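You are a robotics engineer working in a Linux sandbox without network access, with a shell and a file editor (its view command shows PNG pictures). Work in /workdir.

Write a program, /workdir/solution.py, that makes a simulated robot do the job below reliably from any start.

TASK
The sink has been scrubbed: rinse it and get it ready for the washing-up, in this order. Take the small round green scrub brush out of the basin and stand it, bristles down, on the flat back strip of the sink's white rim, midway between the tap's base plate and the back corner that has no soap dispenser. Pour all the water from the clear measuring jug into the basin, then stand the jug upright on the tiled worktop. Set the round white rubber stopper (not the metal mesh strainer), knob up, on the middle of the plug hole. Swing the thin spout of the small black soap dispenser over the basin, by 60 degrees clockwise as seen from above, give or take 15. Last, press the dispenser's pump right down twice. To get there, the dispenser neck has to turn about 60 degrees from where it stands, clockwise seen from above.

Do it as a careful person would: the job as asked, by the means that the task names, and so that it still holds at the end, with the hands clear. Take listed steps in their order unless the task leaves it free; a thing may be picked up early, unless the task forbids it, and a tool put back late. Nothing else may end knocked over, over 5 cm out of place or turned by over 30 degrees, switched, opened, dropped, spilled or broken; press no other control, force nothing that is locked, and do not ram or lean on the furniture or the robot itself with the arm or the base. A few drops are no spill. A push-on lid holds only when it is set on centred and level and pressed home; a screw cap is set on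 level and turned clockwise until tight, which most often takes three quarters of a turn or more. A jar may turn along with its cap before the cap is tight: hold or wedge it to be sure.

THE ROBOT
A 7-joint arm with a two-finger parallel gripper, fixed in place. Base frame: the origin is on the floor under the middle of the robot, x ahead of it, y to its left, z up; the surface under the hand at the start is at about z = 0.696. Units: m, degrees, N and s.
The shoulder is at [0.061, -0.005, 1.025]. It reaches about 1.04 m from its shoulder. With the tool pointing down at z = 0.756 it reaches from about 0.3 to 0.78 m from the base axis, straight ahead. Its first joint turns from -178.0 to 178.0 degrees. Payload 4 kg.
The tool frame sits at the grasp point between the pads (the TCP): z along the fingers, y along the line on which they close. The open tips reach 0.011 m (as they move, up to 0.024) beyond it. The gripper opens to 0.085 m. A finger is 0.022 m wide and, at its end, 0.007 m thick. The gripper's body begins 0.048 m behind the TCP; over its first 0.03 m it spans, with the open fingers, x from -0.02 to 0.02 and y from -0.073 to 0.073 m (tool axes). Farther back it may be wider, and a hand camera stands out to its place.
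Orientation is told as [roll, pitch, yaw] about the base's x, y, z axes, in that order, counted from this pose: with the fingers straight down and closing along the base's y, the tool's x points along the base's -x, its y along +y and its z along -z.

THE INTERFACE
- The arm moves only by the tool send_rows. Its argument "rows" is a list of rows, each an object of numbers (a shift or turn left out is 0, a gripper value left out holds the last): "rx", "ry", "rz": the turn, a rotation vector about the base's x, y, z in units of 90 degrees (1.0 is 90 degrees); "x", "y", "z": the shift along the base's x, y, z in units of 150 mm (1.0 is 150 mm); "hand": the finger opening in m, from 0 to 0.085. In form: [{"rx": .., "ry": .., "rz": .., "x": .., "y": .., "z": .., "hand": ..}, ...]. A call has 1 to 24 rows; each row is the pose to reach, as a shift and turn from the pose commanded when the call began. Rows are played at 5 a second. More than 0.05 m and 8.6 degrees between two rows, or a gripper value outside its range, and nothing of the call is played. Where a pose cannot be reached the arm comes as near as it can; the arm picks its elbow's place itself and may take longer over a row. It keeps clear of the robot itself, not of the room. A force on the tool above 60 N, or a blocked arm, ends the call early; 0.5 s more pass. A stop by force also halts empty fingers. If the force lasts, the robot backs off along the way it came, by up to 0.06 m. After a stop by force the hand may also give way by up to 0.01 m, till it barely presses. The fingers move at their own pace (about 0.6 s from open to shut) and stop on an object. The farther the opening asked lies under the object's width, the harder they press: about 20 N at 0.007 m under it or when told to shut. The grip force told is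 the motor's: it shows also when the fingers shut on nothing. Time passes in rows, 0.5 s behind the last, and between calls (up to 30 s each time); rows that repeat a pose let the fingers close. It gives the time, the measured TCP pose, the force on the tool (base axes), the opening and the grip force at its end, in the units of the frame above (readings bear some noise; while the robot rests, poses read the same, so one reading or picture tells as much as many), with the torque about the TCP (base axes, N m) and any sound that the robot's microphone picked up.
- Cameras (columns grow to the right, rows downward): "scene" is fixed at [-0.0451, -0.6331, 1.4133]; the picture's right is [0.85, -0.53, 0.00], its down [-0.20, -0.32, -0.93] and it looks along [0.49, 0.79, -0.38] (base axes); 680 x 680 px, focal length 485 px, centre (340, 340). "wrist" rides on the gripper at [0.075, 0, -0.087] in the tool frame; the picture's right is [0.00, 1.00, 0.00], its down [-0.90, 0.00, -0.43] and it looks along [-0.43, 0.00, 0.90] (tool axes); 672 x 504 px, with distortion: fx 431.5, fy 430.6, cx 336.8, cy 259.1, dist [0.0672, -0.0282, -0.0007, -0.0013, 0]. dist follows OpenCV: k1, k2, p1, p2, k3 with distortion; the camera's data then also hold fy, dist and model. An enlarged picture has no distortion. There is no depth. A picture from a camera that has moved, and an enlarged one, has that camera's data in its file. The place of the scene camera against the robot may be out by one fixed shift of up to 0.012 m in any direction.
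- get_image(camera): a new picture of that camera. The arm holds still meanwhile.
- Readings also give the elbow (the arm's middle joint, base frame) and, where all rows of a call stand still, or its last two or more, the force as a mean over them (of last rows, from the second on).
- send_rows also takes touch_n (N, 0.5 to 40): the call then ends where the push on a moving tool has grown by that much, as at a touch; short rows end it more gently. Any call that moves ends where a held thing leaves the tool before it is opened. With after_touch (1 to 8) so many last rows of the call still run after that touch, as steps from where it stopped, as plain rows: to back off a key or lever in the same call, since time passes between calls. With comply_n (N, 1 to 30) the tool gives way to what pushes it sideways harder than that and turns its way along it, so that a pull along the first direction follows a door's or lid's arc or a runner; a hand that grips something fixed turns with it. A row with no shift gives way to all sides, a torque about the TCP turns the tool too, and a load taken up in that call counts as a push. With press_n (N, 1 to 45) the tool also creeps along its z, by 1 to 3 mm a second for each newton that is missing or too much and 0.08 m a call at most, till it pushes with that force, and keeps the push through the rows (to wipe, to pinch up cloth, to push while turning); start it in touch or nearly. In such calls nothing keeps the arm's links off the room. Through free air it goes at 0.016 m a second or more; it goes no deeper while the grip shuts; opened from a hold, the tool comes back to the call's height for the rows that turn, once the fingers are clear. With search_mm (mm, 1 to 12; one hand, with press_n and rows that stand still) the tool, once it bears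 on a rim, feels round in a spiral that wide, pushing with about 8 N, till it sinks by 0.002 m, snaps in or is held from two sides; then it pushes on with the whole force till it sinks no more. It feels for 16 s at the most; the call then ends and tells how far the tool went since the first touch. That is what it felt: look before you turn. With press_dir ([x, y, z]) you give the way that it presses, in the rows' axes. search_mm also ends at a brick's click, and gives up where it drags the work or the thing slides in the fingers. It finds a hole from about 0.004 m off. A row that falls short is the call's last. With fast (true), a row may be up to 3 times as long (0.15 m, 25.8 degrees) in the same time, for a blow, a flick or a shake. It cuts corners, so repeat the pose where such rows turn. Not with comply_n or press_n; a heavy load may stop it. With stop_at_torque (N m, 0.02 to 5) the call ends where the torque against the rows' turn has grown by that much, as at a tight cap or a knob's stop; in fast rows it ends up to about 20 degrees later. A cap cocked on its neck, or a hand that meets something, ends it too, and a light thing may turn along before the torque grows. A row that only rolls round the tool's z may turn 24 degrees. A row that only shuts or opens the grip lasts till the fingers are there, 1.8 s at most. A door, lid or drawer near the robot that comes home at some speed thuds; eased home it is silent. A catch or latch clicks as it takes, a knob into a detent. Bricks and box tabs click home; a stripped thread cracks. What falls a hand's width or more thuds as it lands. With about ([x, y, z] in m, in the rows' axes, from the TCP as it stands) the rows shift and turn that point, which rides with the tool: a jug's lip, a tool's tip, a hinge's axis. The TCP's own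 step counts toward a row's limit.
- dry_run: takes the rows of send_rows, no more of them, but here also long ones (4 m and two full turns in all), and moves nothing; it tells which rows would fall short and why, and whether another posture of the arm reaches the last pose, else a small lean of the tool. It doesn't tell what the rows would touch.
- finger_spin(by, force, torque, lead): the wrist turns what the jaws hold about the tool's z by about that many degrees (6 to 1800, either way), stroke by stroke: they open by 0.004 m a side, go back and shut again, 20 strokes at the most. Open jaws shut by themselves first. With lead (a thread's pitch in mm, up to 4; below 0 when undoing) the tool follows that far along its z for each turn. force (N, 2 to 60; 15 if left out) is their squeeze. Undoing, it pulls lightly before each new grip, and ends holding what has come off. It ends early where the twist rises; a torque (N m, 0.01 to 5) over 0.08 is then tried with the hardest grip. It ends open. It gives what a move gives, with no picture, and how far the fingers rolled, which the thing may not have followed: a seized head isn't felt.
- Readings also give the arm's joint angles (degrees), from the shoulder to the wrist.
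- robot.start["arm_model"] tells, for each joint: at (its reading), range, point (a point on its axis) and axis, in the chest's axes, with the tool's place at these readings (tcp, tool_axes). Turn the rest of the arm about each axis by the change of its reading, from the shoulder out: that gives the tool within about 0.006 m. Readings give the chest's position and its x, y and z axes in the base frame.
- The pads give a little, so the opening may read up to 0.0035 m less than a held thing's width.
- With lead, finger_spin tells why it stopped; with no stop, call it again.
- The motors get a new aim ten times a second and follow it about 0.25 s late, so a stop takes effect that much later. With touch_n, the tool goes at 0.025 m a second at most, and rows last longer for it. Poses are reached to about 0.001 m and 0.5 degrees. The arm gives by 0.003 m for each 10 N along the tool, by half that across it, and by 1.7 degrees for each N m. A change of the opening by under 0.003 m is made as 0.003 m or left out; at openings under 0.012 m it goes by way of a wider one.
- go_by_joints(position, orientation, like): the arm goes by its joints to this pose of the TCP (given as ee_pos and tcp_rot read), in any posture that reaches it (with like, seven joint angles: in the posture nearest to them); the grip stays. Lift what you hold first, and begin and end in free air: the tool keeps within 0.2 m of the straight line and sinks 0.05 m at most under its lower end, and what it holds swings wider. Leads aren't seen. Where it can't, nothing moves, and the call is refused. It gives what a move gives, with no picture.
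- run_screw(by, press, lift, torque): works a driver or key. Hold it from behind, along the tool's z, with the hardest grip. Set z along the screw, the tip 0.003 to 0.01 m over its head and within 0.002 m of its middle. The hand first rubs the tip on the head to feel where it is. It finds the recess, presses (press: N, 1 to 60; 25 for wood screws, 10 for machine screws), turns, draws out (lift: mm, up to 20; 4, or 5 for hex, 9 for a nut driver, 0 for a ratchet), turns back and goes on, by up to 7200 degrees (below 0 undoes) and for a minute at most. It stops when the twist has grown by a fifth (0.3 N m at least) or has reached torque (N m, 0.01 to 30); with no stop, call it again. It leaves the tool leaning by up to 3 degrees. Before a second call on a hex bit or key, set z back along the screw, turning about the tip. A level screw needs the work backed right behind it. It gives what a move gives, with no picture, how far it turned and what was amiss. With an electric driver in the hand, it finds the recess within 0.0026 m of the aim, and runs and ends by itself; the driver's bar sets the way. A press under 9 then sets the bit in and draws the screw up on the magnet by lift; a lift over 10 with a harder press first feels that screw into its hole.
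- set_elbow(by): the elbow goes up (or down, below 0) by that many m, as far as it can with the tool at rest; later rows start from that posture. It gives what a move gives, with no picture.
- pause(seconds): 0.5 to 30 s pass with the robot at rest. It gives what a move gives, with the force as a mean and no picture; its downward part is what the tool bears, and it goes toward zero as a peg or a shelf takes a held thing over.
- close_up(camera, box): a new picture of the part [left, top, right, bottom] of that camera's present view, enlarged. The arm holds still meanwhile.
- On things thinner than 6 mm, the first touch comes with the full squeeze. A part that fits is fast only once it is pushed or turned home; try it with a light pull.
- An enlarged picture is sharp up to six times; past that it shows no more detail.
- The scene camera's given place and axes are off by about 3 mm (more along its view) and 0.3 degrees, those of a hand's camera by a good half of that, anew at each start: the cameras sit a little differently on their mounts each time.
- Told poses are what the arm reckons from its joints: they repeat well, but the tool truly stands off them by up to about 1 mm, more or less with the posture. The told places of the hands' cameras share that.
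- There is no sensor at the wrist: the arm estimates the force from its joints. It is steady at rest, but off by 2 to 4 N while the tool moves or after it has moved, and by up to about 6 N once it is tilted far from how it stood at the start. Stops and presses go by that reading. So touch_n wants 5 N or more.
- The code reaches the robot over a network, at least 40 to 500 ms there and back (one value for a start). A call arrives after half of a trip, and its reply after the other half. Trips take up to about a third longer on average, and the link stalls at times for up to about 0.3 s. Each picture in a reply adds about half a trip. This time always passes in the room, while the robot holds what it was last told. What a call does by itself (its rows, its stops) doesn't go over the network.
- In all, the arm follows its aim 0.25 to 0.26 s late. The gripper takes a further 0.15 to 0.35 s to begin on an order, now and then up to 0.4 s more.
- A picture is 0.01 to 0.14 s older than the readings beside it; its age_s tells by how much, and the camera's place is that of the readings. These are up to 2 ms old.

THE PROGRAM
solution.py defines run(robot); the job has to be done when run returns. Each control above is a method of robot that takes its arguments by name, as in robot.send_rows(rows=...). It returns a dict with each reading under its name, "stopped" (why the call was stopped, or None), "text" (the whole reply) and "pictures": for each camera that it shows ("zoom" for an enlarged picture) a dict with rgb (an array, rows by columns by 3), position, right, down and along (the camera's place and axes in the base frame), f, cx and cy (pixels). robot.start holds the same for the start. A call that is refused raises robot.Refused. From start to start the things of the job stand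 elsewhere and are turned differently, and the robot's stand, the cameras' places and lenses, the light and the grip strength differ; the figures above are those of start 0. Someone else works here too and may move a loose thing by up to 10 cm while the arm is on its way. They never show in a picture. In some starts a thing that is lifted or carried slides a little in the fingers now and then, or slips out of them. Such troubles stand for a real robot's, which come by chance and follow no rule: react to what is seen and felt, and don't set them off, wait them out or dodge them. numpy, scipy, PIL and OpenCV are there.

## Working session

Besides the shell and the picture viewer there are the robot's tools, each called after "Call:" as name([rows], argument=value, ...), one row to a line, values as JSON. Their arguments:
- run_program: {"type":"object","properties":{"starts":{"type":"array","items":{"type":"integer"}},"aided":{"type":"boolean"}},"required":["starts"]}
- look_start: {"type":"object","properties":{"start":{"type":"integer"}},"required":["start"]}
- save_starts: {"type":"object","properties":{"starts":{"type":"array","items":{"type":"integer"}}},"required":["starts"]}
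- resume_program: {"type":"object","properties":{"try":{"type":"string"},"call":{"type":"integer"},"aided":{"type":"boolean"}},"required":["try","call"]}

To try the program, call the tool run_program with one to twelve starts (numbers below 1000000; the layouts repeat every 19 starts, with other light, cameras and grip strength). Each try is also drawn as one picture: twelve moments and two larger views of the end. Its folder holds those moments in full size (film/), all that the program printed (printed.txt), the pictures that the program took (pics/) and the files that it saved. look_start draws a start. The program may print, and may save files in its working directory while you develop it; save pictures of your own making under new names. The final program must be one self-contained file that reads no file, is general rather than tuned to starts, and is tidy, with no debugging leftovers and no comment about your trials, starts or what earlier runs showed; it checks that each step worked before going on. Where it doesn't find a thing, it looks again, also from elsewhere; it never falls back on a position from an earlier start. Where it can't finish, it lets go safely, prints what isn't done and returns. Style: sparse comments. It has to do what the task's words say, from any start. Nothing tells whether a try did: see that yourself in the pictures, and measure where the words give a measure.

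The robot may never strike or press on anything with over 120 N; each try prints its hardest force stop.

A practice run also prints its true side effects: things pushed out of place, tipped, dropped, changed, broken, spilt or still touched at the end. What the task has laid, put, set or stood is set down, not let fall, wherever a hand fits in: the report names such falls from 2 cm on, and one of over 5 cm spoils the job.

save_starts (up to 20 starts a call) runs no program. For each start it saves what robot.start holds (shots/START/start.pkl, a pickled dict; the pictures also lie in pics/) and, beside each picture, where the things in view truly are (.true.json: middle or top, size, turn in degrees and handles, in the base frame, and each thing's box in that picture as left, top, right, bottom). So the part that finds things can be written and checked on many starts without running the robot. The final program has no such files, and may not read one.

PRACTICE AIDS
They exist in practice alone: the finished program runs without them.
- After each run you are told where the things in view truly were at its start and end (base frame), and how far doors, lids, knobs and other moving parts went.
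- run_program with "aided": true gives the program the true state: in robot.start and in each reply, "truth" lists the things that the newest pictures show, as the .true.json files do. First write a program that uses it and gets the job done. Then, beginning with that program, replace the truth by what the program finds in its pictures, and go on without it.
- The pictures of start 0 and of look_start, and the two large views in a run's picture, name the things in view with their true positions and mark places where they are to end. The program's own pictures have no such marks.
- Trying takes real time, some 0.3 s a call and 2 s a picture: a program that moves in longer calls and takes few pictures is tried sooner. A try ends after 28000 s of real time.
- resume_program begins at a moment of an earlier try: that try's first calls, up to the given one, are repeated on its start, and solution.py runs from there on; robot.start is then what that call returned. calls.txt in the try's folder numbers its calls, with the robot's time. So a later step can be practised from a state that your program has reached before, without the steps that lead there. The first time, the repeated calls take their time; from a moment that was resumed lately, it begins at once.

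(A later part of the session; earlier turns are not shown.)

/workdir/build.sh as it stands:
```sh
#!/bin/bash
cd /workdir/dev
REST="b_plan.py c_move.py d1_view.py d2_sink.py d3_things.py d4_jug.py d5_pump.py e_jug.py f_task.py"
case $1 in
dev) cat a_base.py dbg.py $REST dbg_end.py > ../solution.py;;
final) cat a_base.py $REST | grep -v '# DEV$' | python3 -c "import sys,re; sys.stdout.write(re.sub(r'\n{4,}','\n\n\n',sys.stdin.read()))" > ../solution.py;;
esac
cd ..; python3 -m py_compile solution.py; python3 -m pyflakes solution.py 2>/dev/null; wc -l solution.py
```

Call:
run_program(starts=[300,301,302,303,304,305,306,307,308,309,310,311])

```text
start 300: the program ran to its end; ended at 345 s after 164 calls; force stops 0; side effects: none; picture: runs/017_start300/film.png
truly, at the start (base frame, m): palm scrub brush middle [0.659, -0.11, 0.724], turned 10.0 degrees; sink ledge top [0.782, 0.275, 0.915], turned -90.0 degrees; measuring jug middle [0.247, 0.548, 0.975], turned -10.0 degrees; white sink middle [0.606, 0.049, 0.673], turned -90.0 degrees; rubber sink stopper middle [0.59, 0.46, 0.917], turned -90.0 degrees; plug hole top [0.533, 0.031, 0.696], turned -90.0 degrees; soap pump middle [0.766, -0.159, 0.961], slid to -0.0 (shut 0.0, open 0.013); tap spout middle [0.66, 0.05, 1.256], turned to 0.0 degrees (shut 0.0, open 55.0)
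truly, at the end (base frame, m): palm scrub brush middle [0.782, 0.274, 0.942], turned 63.0 degrees; sink ledge top [0.782, 0.275, 0.915], turned -90.0 degrees; measuring jug middle [0.249, 0.548, 0.975], turned -10.0 degrees; white sink middle [0.606, 0.049, 0.673], turned -90.0 degrees; rubber sink stopper middle [0.534, 0.029, 0.71], turned -130.0 degrees; plug hole top [0.533, 0.031, 0.696], turned -90.0 degrees; dispenser neck middle [0.77, -0.157, 0.942], turned to -0.4 degrees (shut 0.0, open 60.0); soap pump middle [0.766, -0.155, 0.961], slid to -0.0 (shut 0.0, open 0.013); tap spout middle [0.66, 0.05, 1.256], turned to 0.0 degrees (shut 0.0, open 55.0); tap lever middle [0.775, -0.024, 1.05], turned to 0.0 degrees (shut 0.0, open 28.0); temperature knob middle [0.769, -0.014, 1.018], turned to -0.0 degrees (shut 0.0, open 80.0)
truly, parts that move: soap pump slides from 0 (shut) to 13 (open) mm: -0 at the start, -0 to 13 on the way, -0 at the end; tap spout turns from 0 (shut) to 55 (open) degrees: 0 at the start, 0 to 0 on the way, 0 at the end; tap lever turns from 0 (shut) to 28 (open) degrees: 0 at the start, 0 to 0 on the way, 0 at the end; temperature knob turns from 0 (shut) to 80 (open) degrees: -0 at the start, -0 to -0 on the way, -0 at the end; dispenser neck turns from 0 (shut) to 60 (open) degrees: 60 at the start, -0.5 to 60 on the way, -0.4 at the end; cream cleanser flip lid turns from 0 (shut) to 150 (open) degrees: -0 at the start, -0 to -0 on the way, -0 at the end; spray bottle trigger turns from 0 (shut) to 20 (open) degrees: -0 at the start, -0 to -0 on the way, -0 at the end; top drawer slides from 0 (shut) to 640 (open) mm: 0 at the start, 0 to 0 on the way, 0 at the end
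All steps are done.

start 301: the program ran to its end; ended at 310 s after 165 calls; force stops 0; side effects: none; picture: runs/017_start301/film.png
truly, at the start (base frame, m): palm scrub brush middle [0.656, -0.008, 0.723], turned 163.0 degrees; sink ledge top [0.782, 0.325, 0.915], turned -90.0 degrees; measuring jug middle [0.267, 0.625, 0.975], turned -83.0 degrees; white sink middle [0.606, 0.099, 0.673], turned -90.0 degrees; rubber sink stopper middle [0.59, 0.51, 0.917], turned -90.0 degrees; plug hole top [0.533, 0.081, 0.696], turned -90.0 degrees; soap pump middle [0.766, -0.109, 0.961], slid to -0.0 (shut 0.0, open 0.013); tap spout middle [0.66, 0.1, 1.256], turned to 0.0 degrees (shut 0.0, open 55.0)
truly, at the end (base frame, m): palm scrub brush middle [0.78, 0.322, 0.942], turned -149.0 degrees; sink ledge top [0.782, 0.325, 0.915], turned -90.0 degrees; measuring jug middle [0.268, 0.624, 0.975], turned -83.0 degrees; white sink middle [0.606, 0.099, 0.673], turned -90.0 degrees; rubber sink stopper middle [0.539, 0.082, 0.71], turned -102.0 degrees; plug hole top [0.533, 0.081, 0.696], turned -90.0 degrees; dispenser neck middle [0.77, -0.107, 0.942], turned to 2.5 degrees (shut 0.0, open 60.0); soap pump middle [0.766, -0.105, 0.961], slid to -0.0 (shut 0.0, open 0.013); tap spout middle [0.66, 0.1, 1.256], turned to 0.0 degrees (shut 0.0, open 55.0); tap lever middle [0.775, 0.026, 1.05], turned to 0.0 degrees (shut 0.0, open 28.0); temperature knob middle [0.77, 0.036, 1.018], turned to -0.0 degrees (shut 0.0, open 80.0)
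truly, parts that move: soap pump slides from 0 (shut) to 13 (open) mm: -0 at the start, -0 to 13 on the way, -0 at the end; tap spout turns from 0 (shut) to 55 (open) degrees: 0 at the start, 0 to 0 on the way, 0 at the end; tap lever turns from 0 (shut) to 28 (open) degrees: 0 at the start, 0 to 0 on the way, 0 at the end; temperature knob turns from 0 (shut) to 80 (open) degrees: -0 at the start, -0 to -0 on the way, -0 at the end; dispenser neck turns from 0 (shut) to 60 (open) degrees: 60 at the start, 2.5 to 60 on the way, 2.5 at the end; cream cleanser flip lid turns from 0 (shut) to 150 (open) degrees: -0 at the start, -0 to -0 on the way, -0 at the end; top drawer slides from 0 (shut) to 640 (open) mm: 0 at the start, 0 to 0 on the way, 0 at the end
All steps are done.

start 302: the program ran to its end; ended at 331 s after 153 calls; force stops 0; side effects: none; picture: runs/017_start302/film.png
truly, at the start (base frame, m): palm scrub brush middle [0.268, -0.636, 0.723], turned -107.0 degrees; sink ledge top [0.606, -0.5, 0.915], turned -135.0 degrees; measuring jug middle [0.527, 0.19, 0.975], turned -134.0 degrees; white sink middle [0.321, -0.535, 0.673], turned -135.0 degrees; rubber sink stopper middle [0.601, -0.233, 0.917], turned -135.0 degrees; plug hole top [0.257, -0.496, 0.696], turned -135.0 degrees; soap pump middle [0.288, -0.796, 0.961], slid to -0.0 (shut 0.0, open 0.013); tap spout middle [0.361, -0.573, 1.256], turned to 0.0 degrees (shut 0.0, open 55.0)
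truly, at the end (base frame, m): palm scrub brush middle [0.607, -0.5, 0.942], turned -111.0 degrees; sink ledge top [0.606, -0.5, 0.915], turned -135.0 degrees; measuring jug middle [0.569, 0.275, 0.975], turned -138.0 degrees; white sink middle [0.321, -0.535, 0.673], turned -135.0 degrees; rubber sink stopper middle [0.259, -0.494, 0.71], turned 147.0 degrees; plug hole top [0.257, -0.496, 0.696], turned -135.0 degrees; dispenser neck middle [0.292, -0.797, 0.942], turned to 1.4 degrees (shut 0.0, open 60.0); soap pump middle [0.291, -0.792, 0.961], slid to -0.0 (shut 0.0, open 0.013); tap spout middle [0.361, -0.573, 1.256], turned to 0.0 degrees (shut 0.0, open 55.0)
truly, parts that move: soap pump slides from 0 (shut) to 13 (open) mm: -0 at the start, -0 to 13 on the way, -0 at the end; tap spout turns from 0 (shut) to 55 (open) degrees: 0 at the start, 0 to 0 on the way, 0 at the end; tap lever turns from 0 (shut) to 28 (open) degrees: 0 at the start, 0 to 0 on the way, 0 at the end; temperature knob turns from 0 (shut) to 80 (open) degrees: -0 at the start, -0 to -0 on the way, -0 at the end; dispenser neck turns from 0 (shut) to 60 (open) degrees: 60 at the start, 1.4 to 60 on the way, 1.4 at the end; cream cleanser flip lid turns from 0 (shut) to 150 (open) degrees: -0 at the start, -0 to -0 on the way, -0 at the end; top drawer slides from 0 (shut) to 640 (open) mm: 0 at the start, 0 to 0 on the way, 0 at the end; window handle turns from 0 (shut) to 90 (open) degrees: 0 at the start, 0 to 0 on the way, 0 at the end
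All steps are done.

start 303: the program ran to its end; ended at 546 s after 262 calls; force stops 0; side effects: none; picture: runs/017_start303/film.png
truly, at the start (base frame, m): palm scrub brush middle [0.657, -0.028, 0.723], turned -82.0 degrees; sink ledge top [0.782, 0.325, 0.915], turned -90.0 degrees; measuring jug middle [0.287, 0.682, 0.975], turned -165.0 degrees; white sink middle [0.606, 0.099, 0.673], turned -90.0 degrees; rubber sink stopper middle [0.59, 0.51, 0.917], turned -90.0 degrees; plug hole top [0.533, 0.081, 0.696], turned -90.0 degrees; dispenser neck middle [0.77, -0.107, 0.942], turned to 60.0 degrees (shut 0.0, open 60.0); soap pump middle [0.766, -0.109, 0.961], slid to -0.0 (shut 0.0, open 0.013); tap spout middle [0.66, 0.1, 1.256], turned to 0.0 degrees (shut 0.0, open 55.0)
truly, at the end (base frame, m): palm scrub brush middle [0.783, 0.334, 0.942], turned -8.0 degrees; sink ledge top [0.782, 0.325, 0.915], turned -90.0 degrees; measuring jug middle [0.266, 0.613, 0.975], turned -109.0 degrees; white sink middle [0.606, 0.099, 0.673], turned -90.0 degrees; rubber sink stopper middle [0.535, 0.079, 0.71], turned -156.0 degrees; plug hole top [0.533, 0.081, 0.696], turned -90.0 degrees; dispenser neck middle [0.77, -0.107, 0.942], turned to -2.2 degrees (shut 0.0, open 60.0); soap pump middle [0.766, -0.105, 0.961], slid to -0.0 (shut 0.0, open 0.013); tap spout middle [0.66, 0.1, 1.256], turned to 0.0 degrees (shut 0.0, open 55.0); tap lever middle [0.775, 0.026, 1.05], turned to 0.0 degrees (shut 0.0, open 28.0); temperature knob middle [0.77, 0.036, 1.018], turned to -0.0 degrees (shut 0.0, open 80.0)
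truly, parts that move: dispenser neck turns from 0 (shut) to 60 (open) degrees: 60 at the start, -2.4 to 60 on the way, -2.2 at the end; soap pump slides from 0 (shut) to 13 (open) mm: -0 at the start, -0 to 13 on the way, -0 at the end; tap spout turns from 0 (shut) to 55 (open) degrees: 0 at the start, 0 to 0 on the way, 0 at the end; tap lever turns from 0 (shut) to 28 (open) degrees: 0 at the start, 0 to 0 on the way, 0 at the end; temperature knob turns from 0 (shut) to 80 (open) degrees: -0 at the start, -0 to -0 on the way, -0 at the end; cream cleanser flip lid turns from 0 (shut) to 150 (open) degrees: -0 at the start, -0 to -0 on the way, -0 at the end; spray bottle trigger turns from 0 (shut) to 20 (open) degrees: -0 at the start, -0 to -0 on the way, -0 at the end; top drawer slides from 0 (shut) to 640 (open) mm: 0 at the start, 0 to 0 on the way, 0 at the end
All steps are done.

start 304: the program ran to its end; ended at 391 s after 191 calls; force stops 0; side effects: none; picture: runs/017_start304/film.png
truly, at the start (base frame, m): palm scrub brush middle [0.649, -0.069, 0.723], turned 2.0 degrees; sink ledge top [0.782, 0.275, 0.915], turned -90.0 degrees; measuring jug middle [0.247, 0.666, 0.975], turned 21.0 degrees; white sink middle [0.606, 0.049, 0.673], turned -90.0 degrees; rubber sink stopper middle [0.59, 0.46, 0.917], turned -90.0 degrees; plug hole top [0.533, 0.031, 0.696], turned -90.0 degrees; soap pump middle [0.766, -0.159, 0.961], slid to -0.0 (shut 0.0, open 0.013); tap spout middle [0.66, 0.05, 1.256], turned to 0.0 degrees (shut 0.0, open 55.0); sponge middle [0.465, 0.56, 0.919]
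truly, at the end (base frame, m): palm scrub brush middle [0.784, 0.279, 0.942], turned 52.0 degrees; sink ledge top [0.782, 0.275, 0.915], turned -90.0 degrees; measuring jug middle [0.262, 0.546, 0.975], turned -73.0 degrees; white sink middle [0.606, 0.049, 0.673], turned -90.0 degrees; rubber sink stopper middle [0.537, 0.032, 0.71], turned -159.0 degrees; plug hole top [0.533, 0.031, 0.696], turned -90.0 degrees; dispenser neck middle [0.77, -0.157, 0.942], turned to -1.2 degrees (shut 0.0, open 60.0); soap pump middle [0.766, -0.155, 0.961], slid to -0.0 (shut 0.0, open 0.013); tap spout middle [0.66, 0.05, 1.256], turned to 0.0 degrees (shut 0.0, open 55.0); tap lever middle [0.775, -0.024, 1.05], turned to 0.0 degrees (shut 0.0, open 28.0); temperature knob middle [0.769, -0.014, 1.018], turned to -0.0 degrees (shut 0.0, open 80.0)
truly, parts that move: soap pump slides from 0 (shut) to 13 (open) mm: -0 at the start, -0 to 13 on the way, -0 at the end; tap spout turns from 0 (shut) to 55 (open) degrees: 0 at the start, 0 to 0 on the way, 0 at the end; tap lever turns from 0 (shut) to 28 (open) degrees: 0 at the start, 0 to 0 on the way, 0 at the end; temperature knob turns from 0 (shut) to 80 (open) degrees: -0 at the start, -0 to -0 on the way, -0 at the end; dispenser neck turns from 0 (shut) to 60 (open) degrees: 60 at the start, -1.4 to 60 on the way, -1.2 at the end; end cupboard drawer slides from 0 (shut) to 545 (open) mm: 0 at the start, 0 to 0 on the way, 0 at the end; cream cleanser flip lid turns from 0 (shut) to 150 (open) degrees: -0 at the start, -0 to -0 on the way, -0 at the end; spray bottle trigger turns from 0 (shut) to 20 (open) degrees: -0 at the start, -0 to -0 on the way, -0 at the end
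All steps are done.

start 305: the program ran to its end; ended at 388 s after 191 calls; force stops 0; side effects: none; picture: runs/017_start305/film.png
truly, at the start (base frame, m): palm scrub brush middle [0.658, -0.018, 0.723], turned 150.0 degrees; sink ledge top [0.782, 0.325, 0.915], turned -90.0 degrees; measuring jug middle [0.257, 0.714, 0.975], turned -109.0 degrees; white sink middle [0.606, 0.099, 0.673], turned -90.0 degrees; rubber sink stopper middle [0.59, 0.51, 0.917], turned -90.0 degrees; plug hole top [0.533, 0.081, 0.696], turned -90.0 degrees; dispenser neck middle [0.77, -0.107, 0.942], turned to 60.0 degrees (shut 0.0, open 60.0); soap pump middle [0.766, -0.109, 0.961], slid to -0.0 (shut 0.0, open 0.013); tap spout middle [0.66, 0.1, 1.256], turned to 0.0 degrees (shut 0.0, open 55.0); tap lever middle [0.775, 0.026, 1.05], turned to 0.0 degrees (shut 0.0, open 28.0); temperature knob middle [0.77, 0.036, 1.018], turned to -0.0 degrees (shut 0.0, open 80.0)
truly, at the end (base frame, m): palm scrub brush middle [0.782, 0.326, 0.942], turned -161.0 degrees; sink ledge top [0.782, 0.325, 0.915], turned -90.0 degrees; measuring jug middle [0.251, 0.597, 0.975], turned -111.0 degrees; white sink middle [0.606, 0.099, 0.673], turned -90.0 degrees; rubber sink stopper middle [0.535, 0.082, 0.71], turned -102.0 degrees; plug hole top [0.533, 0.081, 0.696], turned -90.0 degrees; dispenser neck middle [0.77, -0.107, 0.942], turned to 0.6 degrees (shut 0.0, open 60.0); soap pump middle [0.766, -0.105, 0.961], slid to -0.0 (shut 0.0, open 0.013); tap spout middle [0.66, 0.1, 1.256], turned to 0.0 degrees (shut 0.0, open 55.0); tap lever middle [0.775, 0.026, 1.05], turned to 0.0 degrees (shut 0.0, open 28.0); temperature knob middle [0.77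, 0.036, 1.018], turned to -0.0 degrees (shut 0.0, open 80.0)
truly, parts that move: dispenser neck turns from 0 (shut) to 60 (open) degrees: 60 at the start, 0.5 to 60 on the way, 0.6 at the end; soap pump slides from 0 (shut) to 13 (open) mm: -0 at the start, -0 to 13 on the way, -0 at the end; tap spout turns from 0 (shut) to 55 (open) degrees: 0 at the start, 0 to 0 on the way, 0 at the end; tap lever turns from 0 (shut) to 28 (open) degrees: 0 at the start, 0 to 0 on the way, 0 at the end; temperature knob turns from 0 (shut) to 80 (open) degrees: -0 at the start, -0 to -0 on the way, -0 at the end; cream cleanser flip lid turns from 0 (shut) to 150 (open) degrees: -0 at the start, -0 to -0 on the way, -0 at the end; window sash turns from 0 (shut) to 80 (open) degrees: 0 at the start, 0 to 0 on the way, 0 at the end; spray bottle trigger turns from 0 (shut) to 20 (open) degrees: -0 at the start, -0 to -0 on the way, -0 at the end
All steps are done.

start 306: the program ran to its end; ended at 398 s after 196 calls; force stops 0; side effects: none; picture: runs/017_start306/film.png
truly, at the start (base frame, m): palm scrub brush middle [0.707, -0.106, 0.723], turned 141.0 degrees; sink ledge top [0.832, 0.275, 0.915], turned -90.0 degrees; measuring jug middle [0.312, 0.536, 0.975], turned 94.0 degrees; white sink middle [0.656, 0.049, 0.673], turned -90.0 degrees; rubber sink stopper middle [0.64, 0.46, 0.917], turned -90.0 degrees; plug hole top [0.583, 0.031, 0.696], turned -90.0 degrees; soap pump middle [0.816, -0.159, 0.961], slid to -0.0 (shut 0.0, open 0.013)
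truly, at the end (base frame, m): palm scrub brush middle [0.84, 0.282, 0.942], turned 172.0 degrees; sink ledge top [0.832, 0.275, 0.915], turned -90.0 degrees; measuring jug middle [0.307, 0.551, 0.975], turned -127.0 degrees; white sink middle [0.656, 0.049, 0.673], turned -90.0 degrees; rubber sink stopper middle [0.581, 0.035, 0.71], turned -103.0 degrees; plug hole top [0.583, 0.031, 0.696], turned -90.0 degrees; dispenser neck middle [0.82, -0.157, 0.942], turned to -1.6 degrees (shut 0.0, open 60.0); soap pump middle [0.816, -0.155, 0.961], slid to -0.0 (shut 0.0, open 0.013); tap spout middle [0.71, 0.05, 1.256], turned to 0.0 degrees (shut 0.0, open 55.0); tap lever middle [0.825, -0.024, 1.05], turned to 0.0 degrees (shut 0.0, open 28.0); temperature knob middle [0.819, -0.014, 1.018], turned to -0.0 degrees (shut 0.0, open 80.0)
truly, parts that move: soap pump slides from 0 (shut) to 13 (open) mm: -0 at the start, -0 to 13 on the way, -0 at the end; tap spout turns from 0 (shut) to 55 (open) degrees: 0 at the start, 0 to 0 on the way, 0 at the end; tap lever turns from 0 (shut) to 28 (open) degrees: 0 at the start, 0 to 0 on the way, 0 at the end; temperature knob turns from 0 (shut) to 80 (open) degrees: -0 at the start, -0 to -0 on the way, -0 at the end; dispenser neck turns from 0 (shut) to 60 (open) degrees: 60 at the start, -1.6 to 60 on the way, -1.6 at the end; cream cleanser flip lid turns from 0 (shut) to 150 (open) degrees: -0 at the start, -0 to -0 on the way, -0 at the end; spray bottle trigger turns from 0 (shut) to 20 (open) degrees: -0 at the start, -0 to -0 on the way, -0 at the end; top drawer slides from 0 (shut) to 640 (open) mm: 0 at the start, 0 to 0 on the way, 0 at the end
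All steps are done.

start 307: the program ran to its end; ended at 383 s after 170 calls; force stops 0; side effects: none; picture: runs/017_start307/film.png
truly, at the start (base frame, m): palm scrub brush middle [0.64, -0.16, 0.723], turned 22.0 degrees; sink ledge top [0.782, 0.225, 0.915], turned -90.0 degrees; measuring jug middle [0.242, 0.51, 0.975], turned 41.0 degrees; white sink middle [0.605, -0.001, 0.673], turned -90.0 degrees; rubber sink stopper middle [0.59, 0.41, 0.917], turned -90.0 degrees; plug hole top [0.533, -0.019, 0.696], turned -90.0 degrees; soap pump middle [0.766, -0.209, 0.961], slid to -0.0 (shut 0.0, open 0.013); sponge middle [0.465, 0.51, 0.919]; tap spout middle [0.66, 0.0, 1.256], turned to 0.0 degrees (shut 0.0, open 55.0)
truly, at the end (base frame, m): palm scrub brush middle [0.784, 0.228, 0.942], turned 49.0 degrees; sink ledge top [0.782, 0.225, 0.915], turned -90.0 degrees; measuring jug middle [0.244, 0.51, 0.975], turned 41.0 degrees; white sink middle [0.605, -0.001, 0.673], turned -90.0 degrees; rubber sink stopper middle [0.533, -0.02, 0.71], turned -108.0 degrees; plug hole top [0.533, -0.019, 0.696], turned -90.0 degrees; dispenser neck middle [0.77, -0.207, 0.942], turned to -1.6 degrees (shut 0.0, open 60.0); soap pump middle [0.766, -0.205, 0.961], slid to -0.0 (shut 0.0, open 0.013); tap spout middle [0.66, 0.0, 1.256], turned to 0.0 degrees (shut 0.0, open 55.0); tap lever middle [0.775, -0.074, 1.05], turned to 0.0 degrees (shut 0.0, open 28.0); temperature knob middle [0.769, -0.064, 1.018], turned to -0.0 degrees (shut 0.0, open 80.0)
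truly, parts that move: soap pump slides from 0 (shut) to 13 (open) mm: -0 at the start, -0 to 13 on the way, -0 at the end; tap spout turns from 0 (shut) to 55 (open) degrees: 0 at the start, 0 to 0 on the way, 0 at the end; tap lever turns from 0 (shut) to 28 (open) degrees: 0 at the start, 0 to 0 on the way, 0 at the end; temperature knob turns from 0 (shut) to 80 (open) degrees: -0 at the start, -0 to -0 on the way, -0 at the end; dispenser neck turns from 0 (shut) to 60 (open) degrees: 60 at the start, -1.6 to 60 on the way, -1.6 at the end; cream cleanser flip lid turns from 0 (shut) to 150 (open) degrees: -0 at the start, -0 to -0 on the way, -0 at the end; spray bottle trigger turns from 0 (shut) to 20 (open) degrees: -0 at the start, -0 to -0 on the way, -0 at the end; top drawer slides from 0 (shut) to 640 (open) mm: 0 at the start, 0 to 0 on the way, 0 at the end
All steps are done.

start 308: the program ran to its end; ended at 366 s after 174 calls; force stops 0; side effects: none; picture: runs/017_start308/film.png
truly, at the start (base frame, m): palm scrub brush middle [0.705, -0.111, 0.723], turned 76.0 degrees; sink ledge top [0.832, 0.225, 0.915], turned -90.0 degrees; measuring jug middle [0.298, 0.577, 0.975], turned 11.0 degrees; white sink middle [0.655, -0.001, 0.673], turned -90.0 degrees; rubber sink stopper middle [0.64, 0.41, 0.917], turned -90.0 degrees; plug hole top [0.583, -0.019, 0.696], turned -90.0 degrees; dispenser neck middle [0.82, -0.207, 0.942], turned to 60.0 degrees (shut 0.0, open 60.0); soap pump middle [0.816, -0.209, 0.961], slid to -0.0 (shut 0.0, open 0.013); tap spout middle [0.71, 0.0, 1.256], turned to 0.0 degrees (shut 0.0, open 55.0)
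truly, at the end (base frame, m): palm scrub brush middle [0.835, 0.225, 0.942], turned 99.0 degrees; sink ledge top [0.832, 0.225, 0.915], turned -90.0 degrees; measuring jug middle [0.304, 0.502, 0.975], turned -105.0 degrees; white sink middle [0.655, -0.001, 0.673], turned -90.0 degrees; rubber sink stopper middle [0.587, -0.02, 0.71], turned -160.0 degrees; plug hole top [0.583, -0.019, 0.696], turned -90.0 degrees; dispenser neck middle [0.82, -0.207, 0.942], turned to 0.9 degrees (shut 0.0, open 60.0); soap pump middle [0.816, -0.205, 0.961], slid to -0.0 (shut 0.0, open 0.013); tap spout middle [0.71, 0.0, 1.256], turned to 0.0 degrees (shut 0.0, open 55.0); tap lever middle [0.825, -0.074, 1.05], turned to 0.0 degrees (shut 0.0, open 28.0); temperature knob middle [0.819, -0.064, 1.018], turned to -0.0 degrees (shut 0.0, open 80.0)
truly, parts that move: dispenser neck turns from 0 (shut) to 60 (open) degrees: 60 at the start, 0.9 to 60 on the way, 0.9 at the end; soap pump slides from 0 (shut) to 13 (open) mm: -0 at the start, -0 to 13 on the way, -0 at the end; tap spout turns from 0 (shut) to 55 (open) degrees: 0 at the start, 0 to 0 on the way, 0 at the end; tap lever turns from 0 (shut) to 28 (open) degrees: 0 at the start, 0 to 0 on the way, 0 at the end; temperature knob turns from 0 (shut) to 80 (open) degrees: -0 at the start, -0 to -0 on the way, -0 at the end; cream cleanser flip lid turns from 0 (shut) to 150 (open) degrees: -0 at the start, -0 to -0 on the way, -0 at the end; top drawer slides from 0 (shut) to 640 (open) mm: 0 at the start, 0 to 0 on the way, 0 at the end; second drawer slides from 0 (shut) to 640 (open) mm: 0 at the start, 0 to 0 on the way, 0 at the end
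All steps are done.

start 309: the program ran to its end; ended at 330 s after 150 calls; force stops 0; side effects: none; picture: runs/017_start309/film.png
truly, at the start (base frame, m): palm scrub brush middle [0.661, -0.16, 0.724], turned 135.0 degrees; sink ledge top [0.782, 0.225, 0.915], turned -90.0 degrees; measuring jug middle [0.286, 0.526, 0.975], turned 28.0 degrees; white sink middle [0.605, -0.001, 0.673], turned -90.0 degrees; rubber sink stopper middle [0.59, 0.41, 0.917], turned -90.0 degrees; plug hole top [0.533, -0.019, 0.696], turned -90.0 degrees; soap pump middle [0.766, -0.209, 0.961], slid to -0.0 (shut 0.0, open 0.013); tap spout middle [0.66, 0.0, 1.256], turned to 0.0 degrees (shut 0.0, open 55.0); tap lever middle [0.775, -0.074, 1.05], turned to 0.0 degrees (shut 0.0, open 28.0); temperature knob middle [0.769, -0.064, 1.018], turned to -0.0 degrees (shut 0.0, open 80.0)
truly, at the end (base frame, m): palm scrub brush middle [0.78, 0.225, 0.942], turned 170.0 degrees; sink ledge top [0.782, 0.225, 0.915], turned -90.0 degrees; measuring jug middle [0.284, 0.526, 0.975], turned 28.0 degrees; white sink middle [0.605, -0.001, 0.673], turned -90.0 degrees; rubber sink stopper middle [0.532, -0.02, 0.71], turned -164.0 degrees; plug hole top [0.533, -0.019, 0.696], turned -90.0 degrees; dispenser neck middle [0.77, -0.207, 0.942], turned to 0.8 degrees (shut 0.0, open 60.0); soap pump middle [0.766, -0.205, 0.961], slid to -0.0 (shut 0.0, open 0.013); tap spout middle [0.66, 0.0, 1.256], turned to 0.0 degrees (shut 0.0, open 55.0); tap lever middle [0.775, -0.074, 1.05], turned to 0.0 degrees (shut 0.0, open 28.0); temperature knob middle [0.769, -0.064, 1.018], turned to -0.0 degrees (shut 0.0, open 80.0)
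truly, parts that move: soap pump slides from 0 (shut) to 13 (open) mm: -0 at the start, -0 to 13 on the way, -0 at the end; tap spout turns from 0 (shut) to 55 (open) degrees: 0 at the start, 0 to 0 on the way, 0 at the end; tap lever turns from 0 (shut) to 28 (open) degrees: 0 at the start, 0 to 0 on the way, 0 at the end; temperature knob turns from 0 (shut) to 80 (open) degrees: -0 at the start, -0 to -0 on the way, -0 at the end; dispenser neck turns from 0 (shut) to 60 (open) degrees: 60 at the start, 0.8 to 60 on the way, 0.8 at the end; cream cleanser flip lid turns from 0 (shut) to 150 (open) degrees: -0 at the start, -0 to -0 on the way, -0 at the end; top drawer slides from 0 (shut) to 640 (open) mm: 0 at the start, 0 to 0 on the way, 0 at the end
All steps are done.

start 310: the program ran to its end; ended at 371 s after 185 calls; force stops 0; side effects: none; picture: runs/017_start310/film.png
truly, at the start (base frame, m): palm scrub brush middle [0.65, -0.117, 0.723], turned -49.0 degrees; sink ledge top [0.782, 0.275, 0.915], turned -90.0 degrees; measuring jug middle [0.276, 0.611, 0.975], turned 160.0 degrees; white sink middle [0.606, 0.049, 0.673], turned -90.0 degrees; rubber sink stopper middle [0.59, 0.46, 0.917], turned -90.0 degrees; plug hole top [0.533, 0.031, 0.696], turned -90.0 degrees; soap pump middle [0.766, -0.159, 0.961], slid to -0.0 (shut 0.0, open 0.013); tap spout middle [0.66, 0.05, 1.256], turned to 0.0 degrees (shut 0.0, open 55.0)
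truly, at the end (base frame, m): palm scrub brush middle [0.785, 0.28, 0.942], turned -16.0 degrees; sink ledge top [0.782, 0.275, 0.915], turned -90.0 degrees; measuring jug middle [0.257, 0.551, 0.975], turned -101.0 degrees; white sink middle [0.606, 0.049, 0.673], turned -90.0 degrees; rubber sink stopper middle [0.533, 0.034, 0.71], turned -160.0 degrees; plug hole top [0.533, 0.031, 0.696], turned -90.0 degrees; dispenser neck middle [0.77, -0.157, 0.942], turned to -3.0 degrees (shut 0.0, open 60.0); soap pump middle [0.766, -0.155, 0.961], slid to -0.0 (shut 0.0, open 0.013); tap spout middle [0.66, 0.05, 1.256], turned to 0.0 degrees (shut 0.0, open 55.0); tap lever middle [0.775, -0.024, 1.05], turned to 0.0 degrees (shut 0.0, open 28.0); temperature knob middle [0.769, -0.014, 1.018], turned to -0.0 degrees (shut 0.0, open 80.0)
truly, parts that move: soap pump slides from 0 (shut) to 13 (open) mm: -0 at the start, -0 to 13 on the way, -0 at the end; tap spout turns from 0 (shut) to 55 (open) degrees: 0 at the start, 0 to 0 on the way, 0 at the end; tap lever turns from 0 (shut) to 28 (open) degrees: 0 at the start, 0 to 0 on the way, 0 at the end; temperature knob turns from 0 (shut) to 80 (open) degrees: -0 at the start, -0 to -0 on the way, -0 at the end; dispenser neck turns from 0 (shut) to 60 (open) degrees: 60 at the start, -3.1 to 60 on the way, -3 at the end; cream cleanser flip lid turns from 0 (shut) to 150 (open) degrees: -0 at the start, -0 to -0 on the way, -0 at the end; end cupboard drawer slides from 0 (shut) to 545 (open) mm: 0 at the start, 0 to 0 on the way, 0 at the end; spray bottle trigger turns from 0 (shut) to 20 (open) degrees: -0 at the start, -0 to -0 on the way, -0 at the end
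All steps are done.

start 311: the program ran to its end; ended at 350 s after 183 calls; force stops 0; side effects: none; picture: runs/017_start311/film.png
truly, at the start (base frame, m): palm scrub brush middle [0.642, -0.157, 0.723], turned 82.0 degrees; sink ledge top [0.782, 0.225, 0.915], turned -90.0 degrees; measuring jug middle [0.224, 0.556, 0.975], turned 174.0 degrees; white sink middle [0.605, -0.001, 0.673], turned -90.0 degrees; rubber sink stopper middle [0.59, 0.41, 0.917], turned -90.0 degrees; plug hole top [0.533, -0.019, 0.696], turned -90.0 degrees; dispenser neck middle [0.77, -0.207, 0.942], turned to 60.0 degrees (shut 0.0, open 60.0); soap pump middle [0.766, -0.209, 0.961], slid to -0.0 (shut 0.0, open 0.013); tap spout middle [0.66, 0.0, 1.256], turned to 0.0 degrees (shut 0.0, open 55.0)
truly, at the end (base frame, m): palm scrub brush middle [0.782, 0.227, 0.942], turned 137.0 degrees; sink ledge top [0.782, 0.225, 0.915], turned -90.0 degrees; measuring jug middle [0.221, 0.552, 0.975], turned 179.0 degrees; white sink middle [0.605, -0.001, 0.673], turned -90.0 degrees; rubber sink stopper middle [0.532, -0.021, 0.71], turned 171.0 degrees; plug hole top [0.533, -0.019, 0.696], turned -90.0 degrees; dispenser neck middle [0.77, -0.207, 0.942], turned to 0.3 degrees (shut 0.0, open 60.0); soap pump middle [0.766, -0.205, 0.961], slid to -0.0 (shut 0.0, open 0.013); tap spout middle [0.66, 0.0, 1.256], turned to 0.0 degrees (shut 0.0, open 55.0)
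truly, parts that move: dispenser neck turns from 0 (shut) to 60 (open) degrees: 60 at the start, 0.3 to 60 on the way, 0.3 at the end; soap pump slides from 0 (shut) to 13 (open) mm: -0 at the start, -0 to 13 on the way, -0 at the end; tap spout turns from 0 (shut) to 55 (open) degrees: 0 at the start, 0 to 0 on the way, 0 at the end; tap lever turns from 0 (shut) to 28 (open) degrees: 0 at the start, 0 to 0 on the way, 0 at the end; temperature knob turns from 0 (shut) to 80 (open) degrees: -0 at the start, -0 to -0 on the way, -0 at the end; top drawer slides from 0 (shut) to 640 (open) mm: 0 at the start, 0 to 0 on the way, 0 at the end; left sink cupboard door turns from 0 (shut) to 88 (open) degrees: 0 at the start, 0 to 0 on the way, 0 at the end; right sink cupboard door turns from 0 (shut) to 108 (open) degrees: 0 at the start, 0 to 0 on the way, 0 at the end
All steps are done.
```

View /workdir/runs/017_start303/film.png

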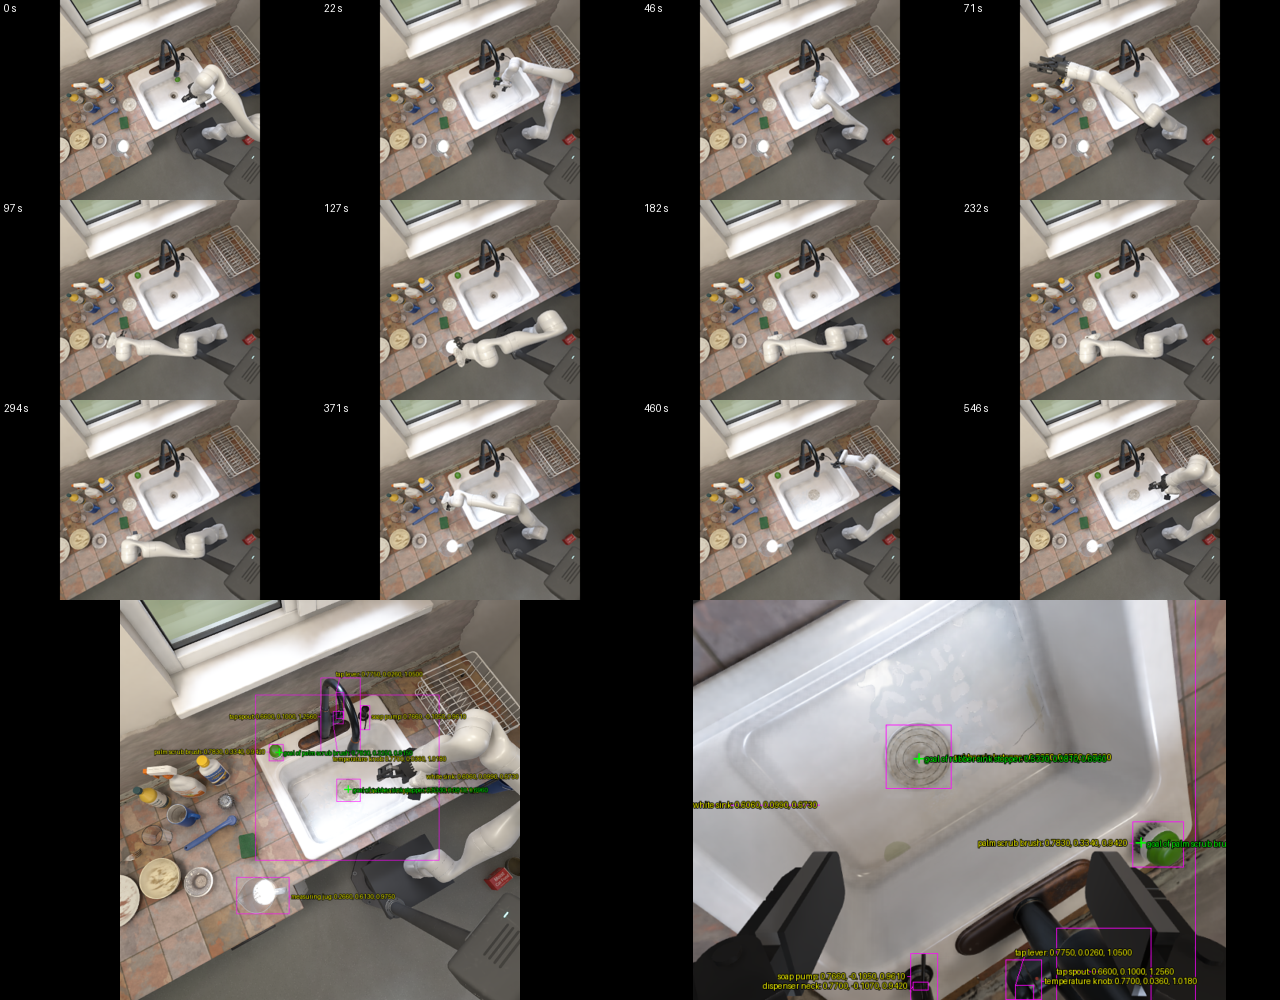

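```bash
cd /workdir; ls runs/017_start303 runs/017_start303/pics | head -70; head -c 1500 runs/017_start303/calls.txt; echo; tail -n 45 runs/017_start303/calls.txt | cut -c1-200
```

```text
runs/017_start303:
calls.txt
film
film.png
pics
printed.txt
solution.py

runs/017_start303/pics:
000_scene.json
000_scene.png
000_wrist.json
000_wrist.png
003_wrist.json
003_wrist.png
008_wrist.json
008_wrist.png
016_wrist.json
016_wrist.png
018_wrist.json
018_wrist.png
028_wrist.json
028_wrist.png
031_wrist.json
031_wrist.png
047_wrist.json
047_wrist.png
055_wrist.json
055_wrist.png
058_wrist.json
058_wrist.png
062_wrist.json
062_wrist.png
064_wrist.json
064_wrist.png
081_wrist.json
081_wrist.png
084_wrist.json
084_wrist.png
089_wrist.json
089_wrist.png
091_wrist.json
091_wrist.png
095_wrist.json
095_wrist.png
097_wrist.json
097_wrist.png
102_wrist.json
102_wrist.png
104_wrist.json
104_wrist.png
120_wrist.json
120_wrist.png
122_wrist.json
122_wrist.png
127_wrist.json
127_wrist.png
129_wrist.json
129_wrist.png
147_wrist.json
147_wrist.png
149_wrist.json
149_wrist.png
154_wrist.json
154_wrist.png
157_wrist.json
157_wrist.png
160_wrist.json
160_wrist.png
164_wrist.json
1 5.4 s go_by_joints
2 5.5 s get_image
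3 8.1 s go_by_joints
4 9.2 s go_by_joints
5 11.3 s go_by_joints
6 11.4 s get_image
7 15.0 s go_by_joints
8 16.8 s go_by_joints
9 18.5 s go_by_joints
10 20.3 s go_by_joints
11 21.8 s go_by_joints
12 21.9 s get_image
13 23.5 s go_by_joints
14 23.6 s get_image
15 28.0 s go_by_joints
16 30.4 s go_by_joints
17 32.8 s go_by_joints
18 34.5 s go_by_joints
19 36.2 s go_by_joints
20 37.2 s send_rows
21 38.0 s send_rows
22 38.0 s get_image
23 40.5 s send_rows
24 40.5 s get_image
25 41.4 s send_rows
26 43.6 s send_rows
27 45.1 s send_rows
28 46.5 s send_rows
29 47.6 s send_rows
30 53.0 s send_rows
31 54.9 s send_rows
32 59.5 s send_rows
33 60.9 s send_rows
34 64.8 s send_rows
35 65.8 s send_rows
36 65.9 s get_image
37 68.2 s go_by_joints
38 70.8 s go_by_joints
39 73.5 s go_by_joints
40 76.1 s go_by_joints
41 78.8 s go_by_joints
42 78.8 s get_image
43 83.6 s go_by_joints
44 83.7 s get_image
45 91.4 s go_by_joints
46 92.2 s send_rows
47 92.2 s get_image
48 95.0 s send_rows
49 95.1 s get_image
50 96.7 s send_rows
51 99.7 s send_rows
52 101.4 s send_rows
53 102.6 s send_rows
54 104.5 s send_rows
55 107.8 s send_rows
56 111.0 s send_rows
57 112.2 s send_rows
58 113.8 s send_rows
59 115.6 s send_rows
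60 117.1 s send_rows
61 121.0 s go_by_joints
62 121.1 s get_image
63 126.5 s go_by_joints
64 126.6 s get_image
65 132.6 s go_by_joints
66 135.7 s go_by_joints
67 136.4 s send_rows
68 136.5 s get_image
69 139.3 s send_rows
70 139.3 s get_image
71 140.6 s send_
218 478.8 s go_by_joints
219 478.9 s get_image
220 481.6 s go_by_joints
221 483.8 s go_by_joints
222 483.9 s get_image
223 486.0 s go_by_joints
224 488.0 s go_by_joints
225 489.9 s go_by_joints
226 491.8 s send_rows
227 492.8 s send_rows
228 494.9 s send_rows
229 495.9 s send_rows
230 498.1 s send_rows
231 499.6 s pause
232 500.4 s send_rows
233 502.5 s send_rows
234 503.5 s send_rows
235 505.6 s send_rows
236 507.2 s pause
237 508.2 s send_rows
238 509.9 s send_rows
239 512.4 s go_by_joints
240 512.5 s get_image
241 514.9 s go_by_joints
242 516.9 s go_by_joints
243 516.9 s get_image
244 519.8 s go_by_joints
245 522.1 s go_by_joints
246 523.8 s go_by_joints
247 525.4 s go_by_joints
248 525.5 s get_image
249 527.7 s go_by_joints
250 529.7 s go_by_joints
251 531.8 s go_by_joints
252 533.2 s go_by_joints
253 534.1 s go_by_joints
254 535.2 s go_by_joints
255 537.0 s go_by_joints
256 539.2 s go_by_joints
257 541.3 s go_by_joints
258 542.5 s go_by_joints
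259 542.5 s get_image
260 544.3 s go_by_joints
261 545.9 s go_by_joints
262 546.0 s get_image
```

```bash
cd /workdir && sed -n 42,190p runs/017_start303/calls.txt | awk '{printf "%s:%s%s ", $1, substr($4,1,4), ($4=="get_image"||$4=="pause")?"@"$2:""} END{print ""}'; python3 - <<'EOF'
import glob,cv2,numpy as np
fs=sorted(glob.glob('runs/017_start303/pics/*_wrist.png'))
print([f.split('/')[-1][:3] for f in fs])
ims=[]
for f in fs[7:35]:
    im=cv2.resize(cv2.imread(f),(224,168),interpolation=cv2.INTER_AREA)
    cv2.putText(im,f.split('/')[-1][:3],(4,16),0,0.55,(0,0,255),2)
    ims.append(im)
while len(ims)%7: ims.append(ims[0]*0)
cv2.imwrite('/tmp/m303.png',np.vstack([np.hstack(ims[i:i+7]) for i in range(0,len(ims),7)]))
EOF
```

```text
42:get_@78.8 43:go_b 44:get_@83.7 45:go_b 46:send 47:get_@92.2 48:send 49:get_@95.1 50:send 51:send 52:send 53:send 54:send 55:send 56:send 57:send 58:send 59:send 60:send 61:go_b 62:get_@121.1 63:go_b 64:get_@126.6 65:go_b 66:go_b 67:send 68:get_@136.5 69:send 70:get_@139.3 71:send 72:go_b 73:get_@146.1 74:go_b 75:get_@150.8 76:go_b 77:go_b 78:send 79:get_@161.4 80:send 81:get_@164.3 82:send 83:send 84:send 85:send 86:send 87:send 88:send 89:send 90:send 91:send 92:send 93:go_b 94:get_@193.5 95:go_b 96:get_@199.1 97:go_b 98:go_b 99:send 100:get_@210.0 101:send 102:get_@212.8 103:send 104:send 105:send 106:send 107:send 108:send 109:send 110:send 111:send 112:send 113:send 114:send 115:send 116:go_b 117:get_@249.3 118:go_b 119:get_@255.4 120:go_b 121:go_b 122:send 123:get_@266.4 124:send 125:go_b 126:get_@272.7 127:go_b 128:get_@278.9 129:go_b 130:go_b 131:send 132:get_@290.0 133:send 134:get_@292.9 135:send 136:send 137:send 138:send 139:send 140:send 141:send 142:send 143:send 144:send 145:paus@324.6 146:send 147:send 148:send 149:send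 150:send 151:send 152:send 153:go_b 154:get_@350.1 155:go_b 156:get_@355.5 157:go_b 158:get_@361.2 159:go_b 160:send 161:send 162:get_@367.8 163:send 164:get_@370.7 165:send 166:send 167:send 168:send 169:send 170:send 171:send 172:send 173:send 174:send 175:send 176:get_@396.0 177:go_b 178:go_b 179:go_b 180:go_b 181:get_@404.9 182:go_b 183:send 184:send 185:get_@414.0 186:send 187:get_@416.7 188:send 189:send 190:send 
['000', '003', '008', '016', '018', '028', '031', '047', '055', '058', '062', '064', '081', '084', '089', '091', '095', '097', '102', '104', '120', '122', '127', '129', '147', '149', '154', '157', '160', '164', '166', '190', '192', '194', '198', '201', '214', '219', '224', '226', '238', '243', '247', '251', '260', '263', '283', '286', '291', '303', '306']
```

View /tmp/m303.png

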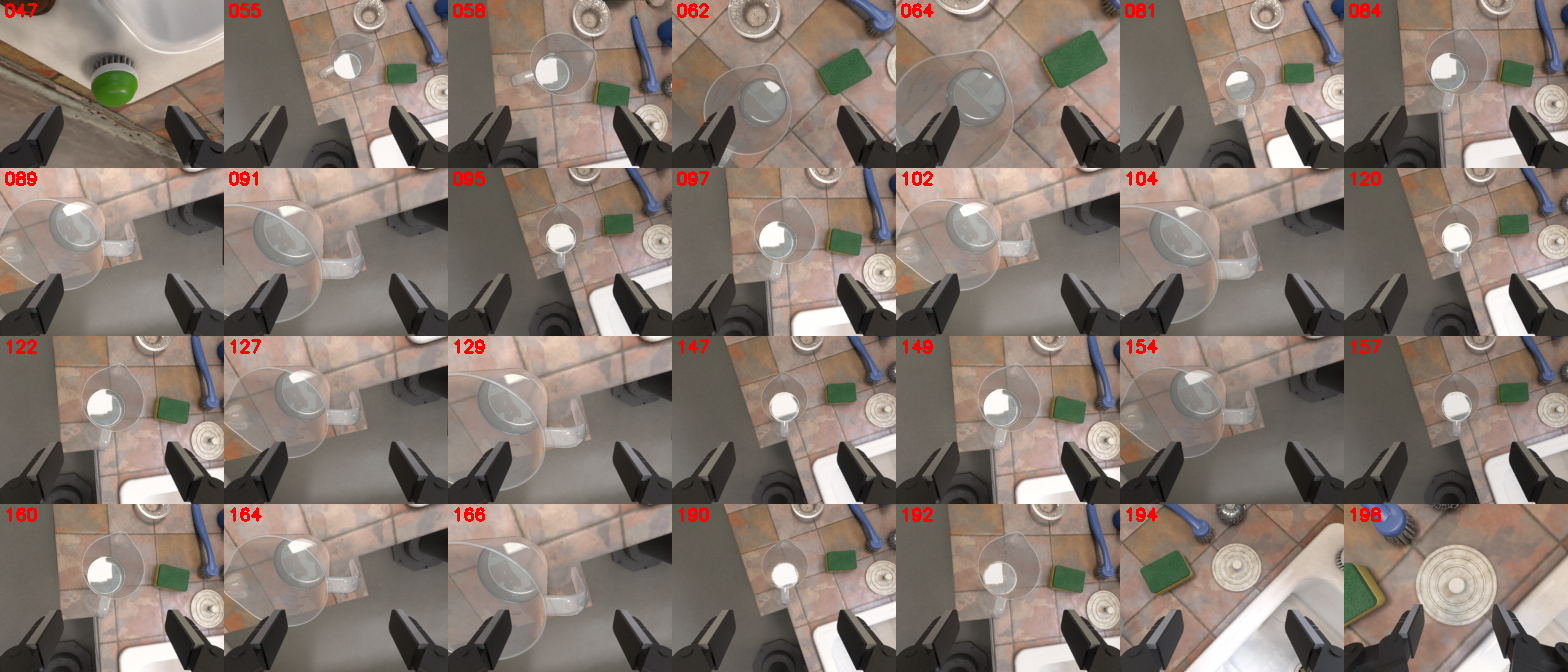

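```bash
cd /workdir && cp solution.py final_017.py && cat dev/dbg.py | cut -c1-220; cat dev/dbg_end.py | cut -c1-220; cat lg.sh; python3 - <<'EOF'
import glob,cv2,json,numpy as np,re
rows=[]
for d in sorted(glob.glob('runs/017_start*')):
    calls=[l.split() for l in open(d+'/calls.txt')]
    fs=sorted(glob.glob(d+'/pics/*_wrist.png'))[1:]
    gi=[i for i,c in enumerate(calls) if c[3]=='get_image']
    pauses=[i for i,c in enumerate(calls) if c[3]=='pause']
    assert len(gi)==len(fs),(len(gi),len(fs))
    k=sum(i<pauses[0] for i in gi)
    print(d,'pauses',len(pauses),'pics',len(fs))
    pair=[]
    for f in (fs[k-3],fs[k+1]):
        im=cv2.imread(f)[60:400,166:506]
        im=cv2.resize(im,(230,230),interpolation=cv2.INTER_AREA)
        cv2.putText(im,d[-3:]+(' before' if not pair else ' after'),(4,16),0,0.55,(0,0,255),2)
        pair.append(im)
    rows.append(np.hstack(pair))
cv2.imwrite('/tmp/water.png',np.vstack([np.hstack(rows[i:i+3]) for i in range(0,12,3)]))
EOF
./build.sh dev
```

```text
import pickle, time, re
np.set_printoptions(precision=4, suppress=True, linewidth=160)
TRUTH = {}
SHOTS = []
STATE = {}
LOG = open('log.txt', 'w')
def log(*a): print(*a, file=LOG, flush=True)
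def trace(hand, r):
    for t in r.get('truth', []) or []: TRUTH[t['name']] = t
    p, R = hand.pose; STATE.update(r)
    extra = [l for l in r['text'].split('\n') if not re.match(r'(clock|ee_pos|tcp_rot|force:|ft_torque|finger_gap|grip_force|joint|elbow|chest|mean force|stopped)', l)]
    log(' t', r['clock'], p.round(4), 'z', R[:, 2].round(2), 'q', np.round(r['joint angles']).astype(int), 'F', hand.force.round(1), 'T', r['ft_torque'], 'gap', r['finger_gap'], r['grip_force'], (r['stopped'] or '')[:90]

NAMES = dict(brush='palm scrub brush', stopper='rubber sink stopper', jug='measuring jug')
TAG = ['']
def begin(name):
    TAG[0] = name; log('#####', name)
def keep(r, camera, sink):
    for t in r.get('truth', []) or []: TRUTH[t['name']] = t
    seen = [t['name'] for t in r.get('truth', []) or []]
    T = Frame(*TRUTH['plug hole']['top'][:2], TRUTH['white sink']['yaw'] + 90) if 'plug hole' in TRUTH and 'white sink' in TRUTH else sink
    log('shot', len(SHOTS), camera, *[f"{k} {T.from_base(TRUTH[n]['centre']).round(3)} yaw {wrap(TRUTH[n]['yaw'] - T.yaw)} tilt {TRUTH[n]['tilt']};" for k, n in NAMES.items() if n in seen],
        *[f"{n} {TRUTH[n]['now']};" for n in ('dispenser neck', 'soap pump') if n in seen])
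    q = dict(r['pictures'][camera]); q['rgb'] = cv2.imencode('.png', q['rgb'])[1]
    SHOTS.append(dict(pic=q, tag=TAG[0], cam=camera, truth=dict(TRUTH), seen=seen, state={k: v for k, v in STATE.items() if k not in ('pictures', 'text', 'truth', 'arm_model')}, sink=(*T.origin[:2], T.yaw)))


run_job = run
def run(robot):
    for t in robot.start.get('truth', []) or []: TRUTH[t['name']] = t
    STATE.update(robot.start)
    try: run_job(robot)
    finally: pickle.dump(SHOTS, open('shots.pkl', 'wb'))
#!/bin/bash
# usage: lg.sh run_dir from_step [to_step]
awk -v a="##### $2" -v b="##### $3" '$0==a{p=1} $0==b{p=0} p' runs/$1/log.txt | grep -v "hop off\|^choice" | sed -E 's/ q \[[^]]*\]//; s/ T \[[^]]*\]//; s/stopped in row [0-9]+: the force on the tool changed by as much.*/TOUCH/; s/dispenser neck.*//; s/soap pump.*//; s/array//g; s/np.float64//g; s/ +/ /g' | cut -c1-${W:-200}
runs/017_start300 pauses 3 pics 28
runs/017_start301 pauses 3 pics 27
runs/017_start302 pauses 3 pics 27
runs/017_start303 pauses 3 pics 50
runs/017_start304 pauses 3 pics 31
runs/017_start305 pauses 3 pics 32
runs/017_start306 pauses 3 pics 35
runs/017_start307 pauses 3 pics 28
runs/017_start308 pauses 3 pics 32
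runs/017_start309 pauses 3 pics 27
runs/017_start310 pauses 3 pics 31
runs/017_start311 pauses 3 pics 33
1516 solution.py
```

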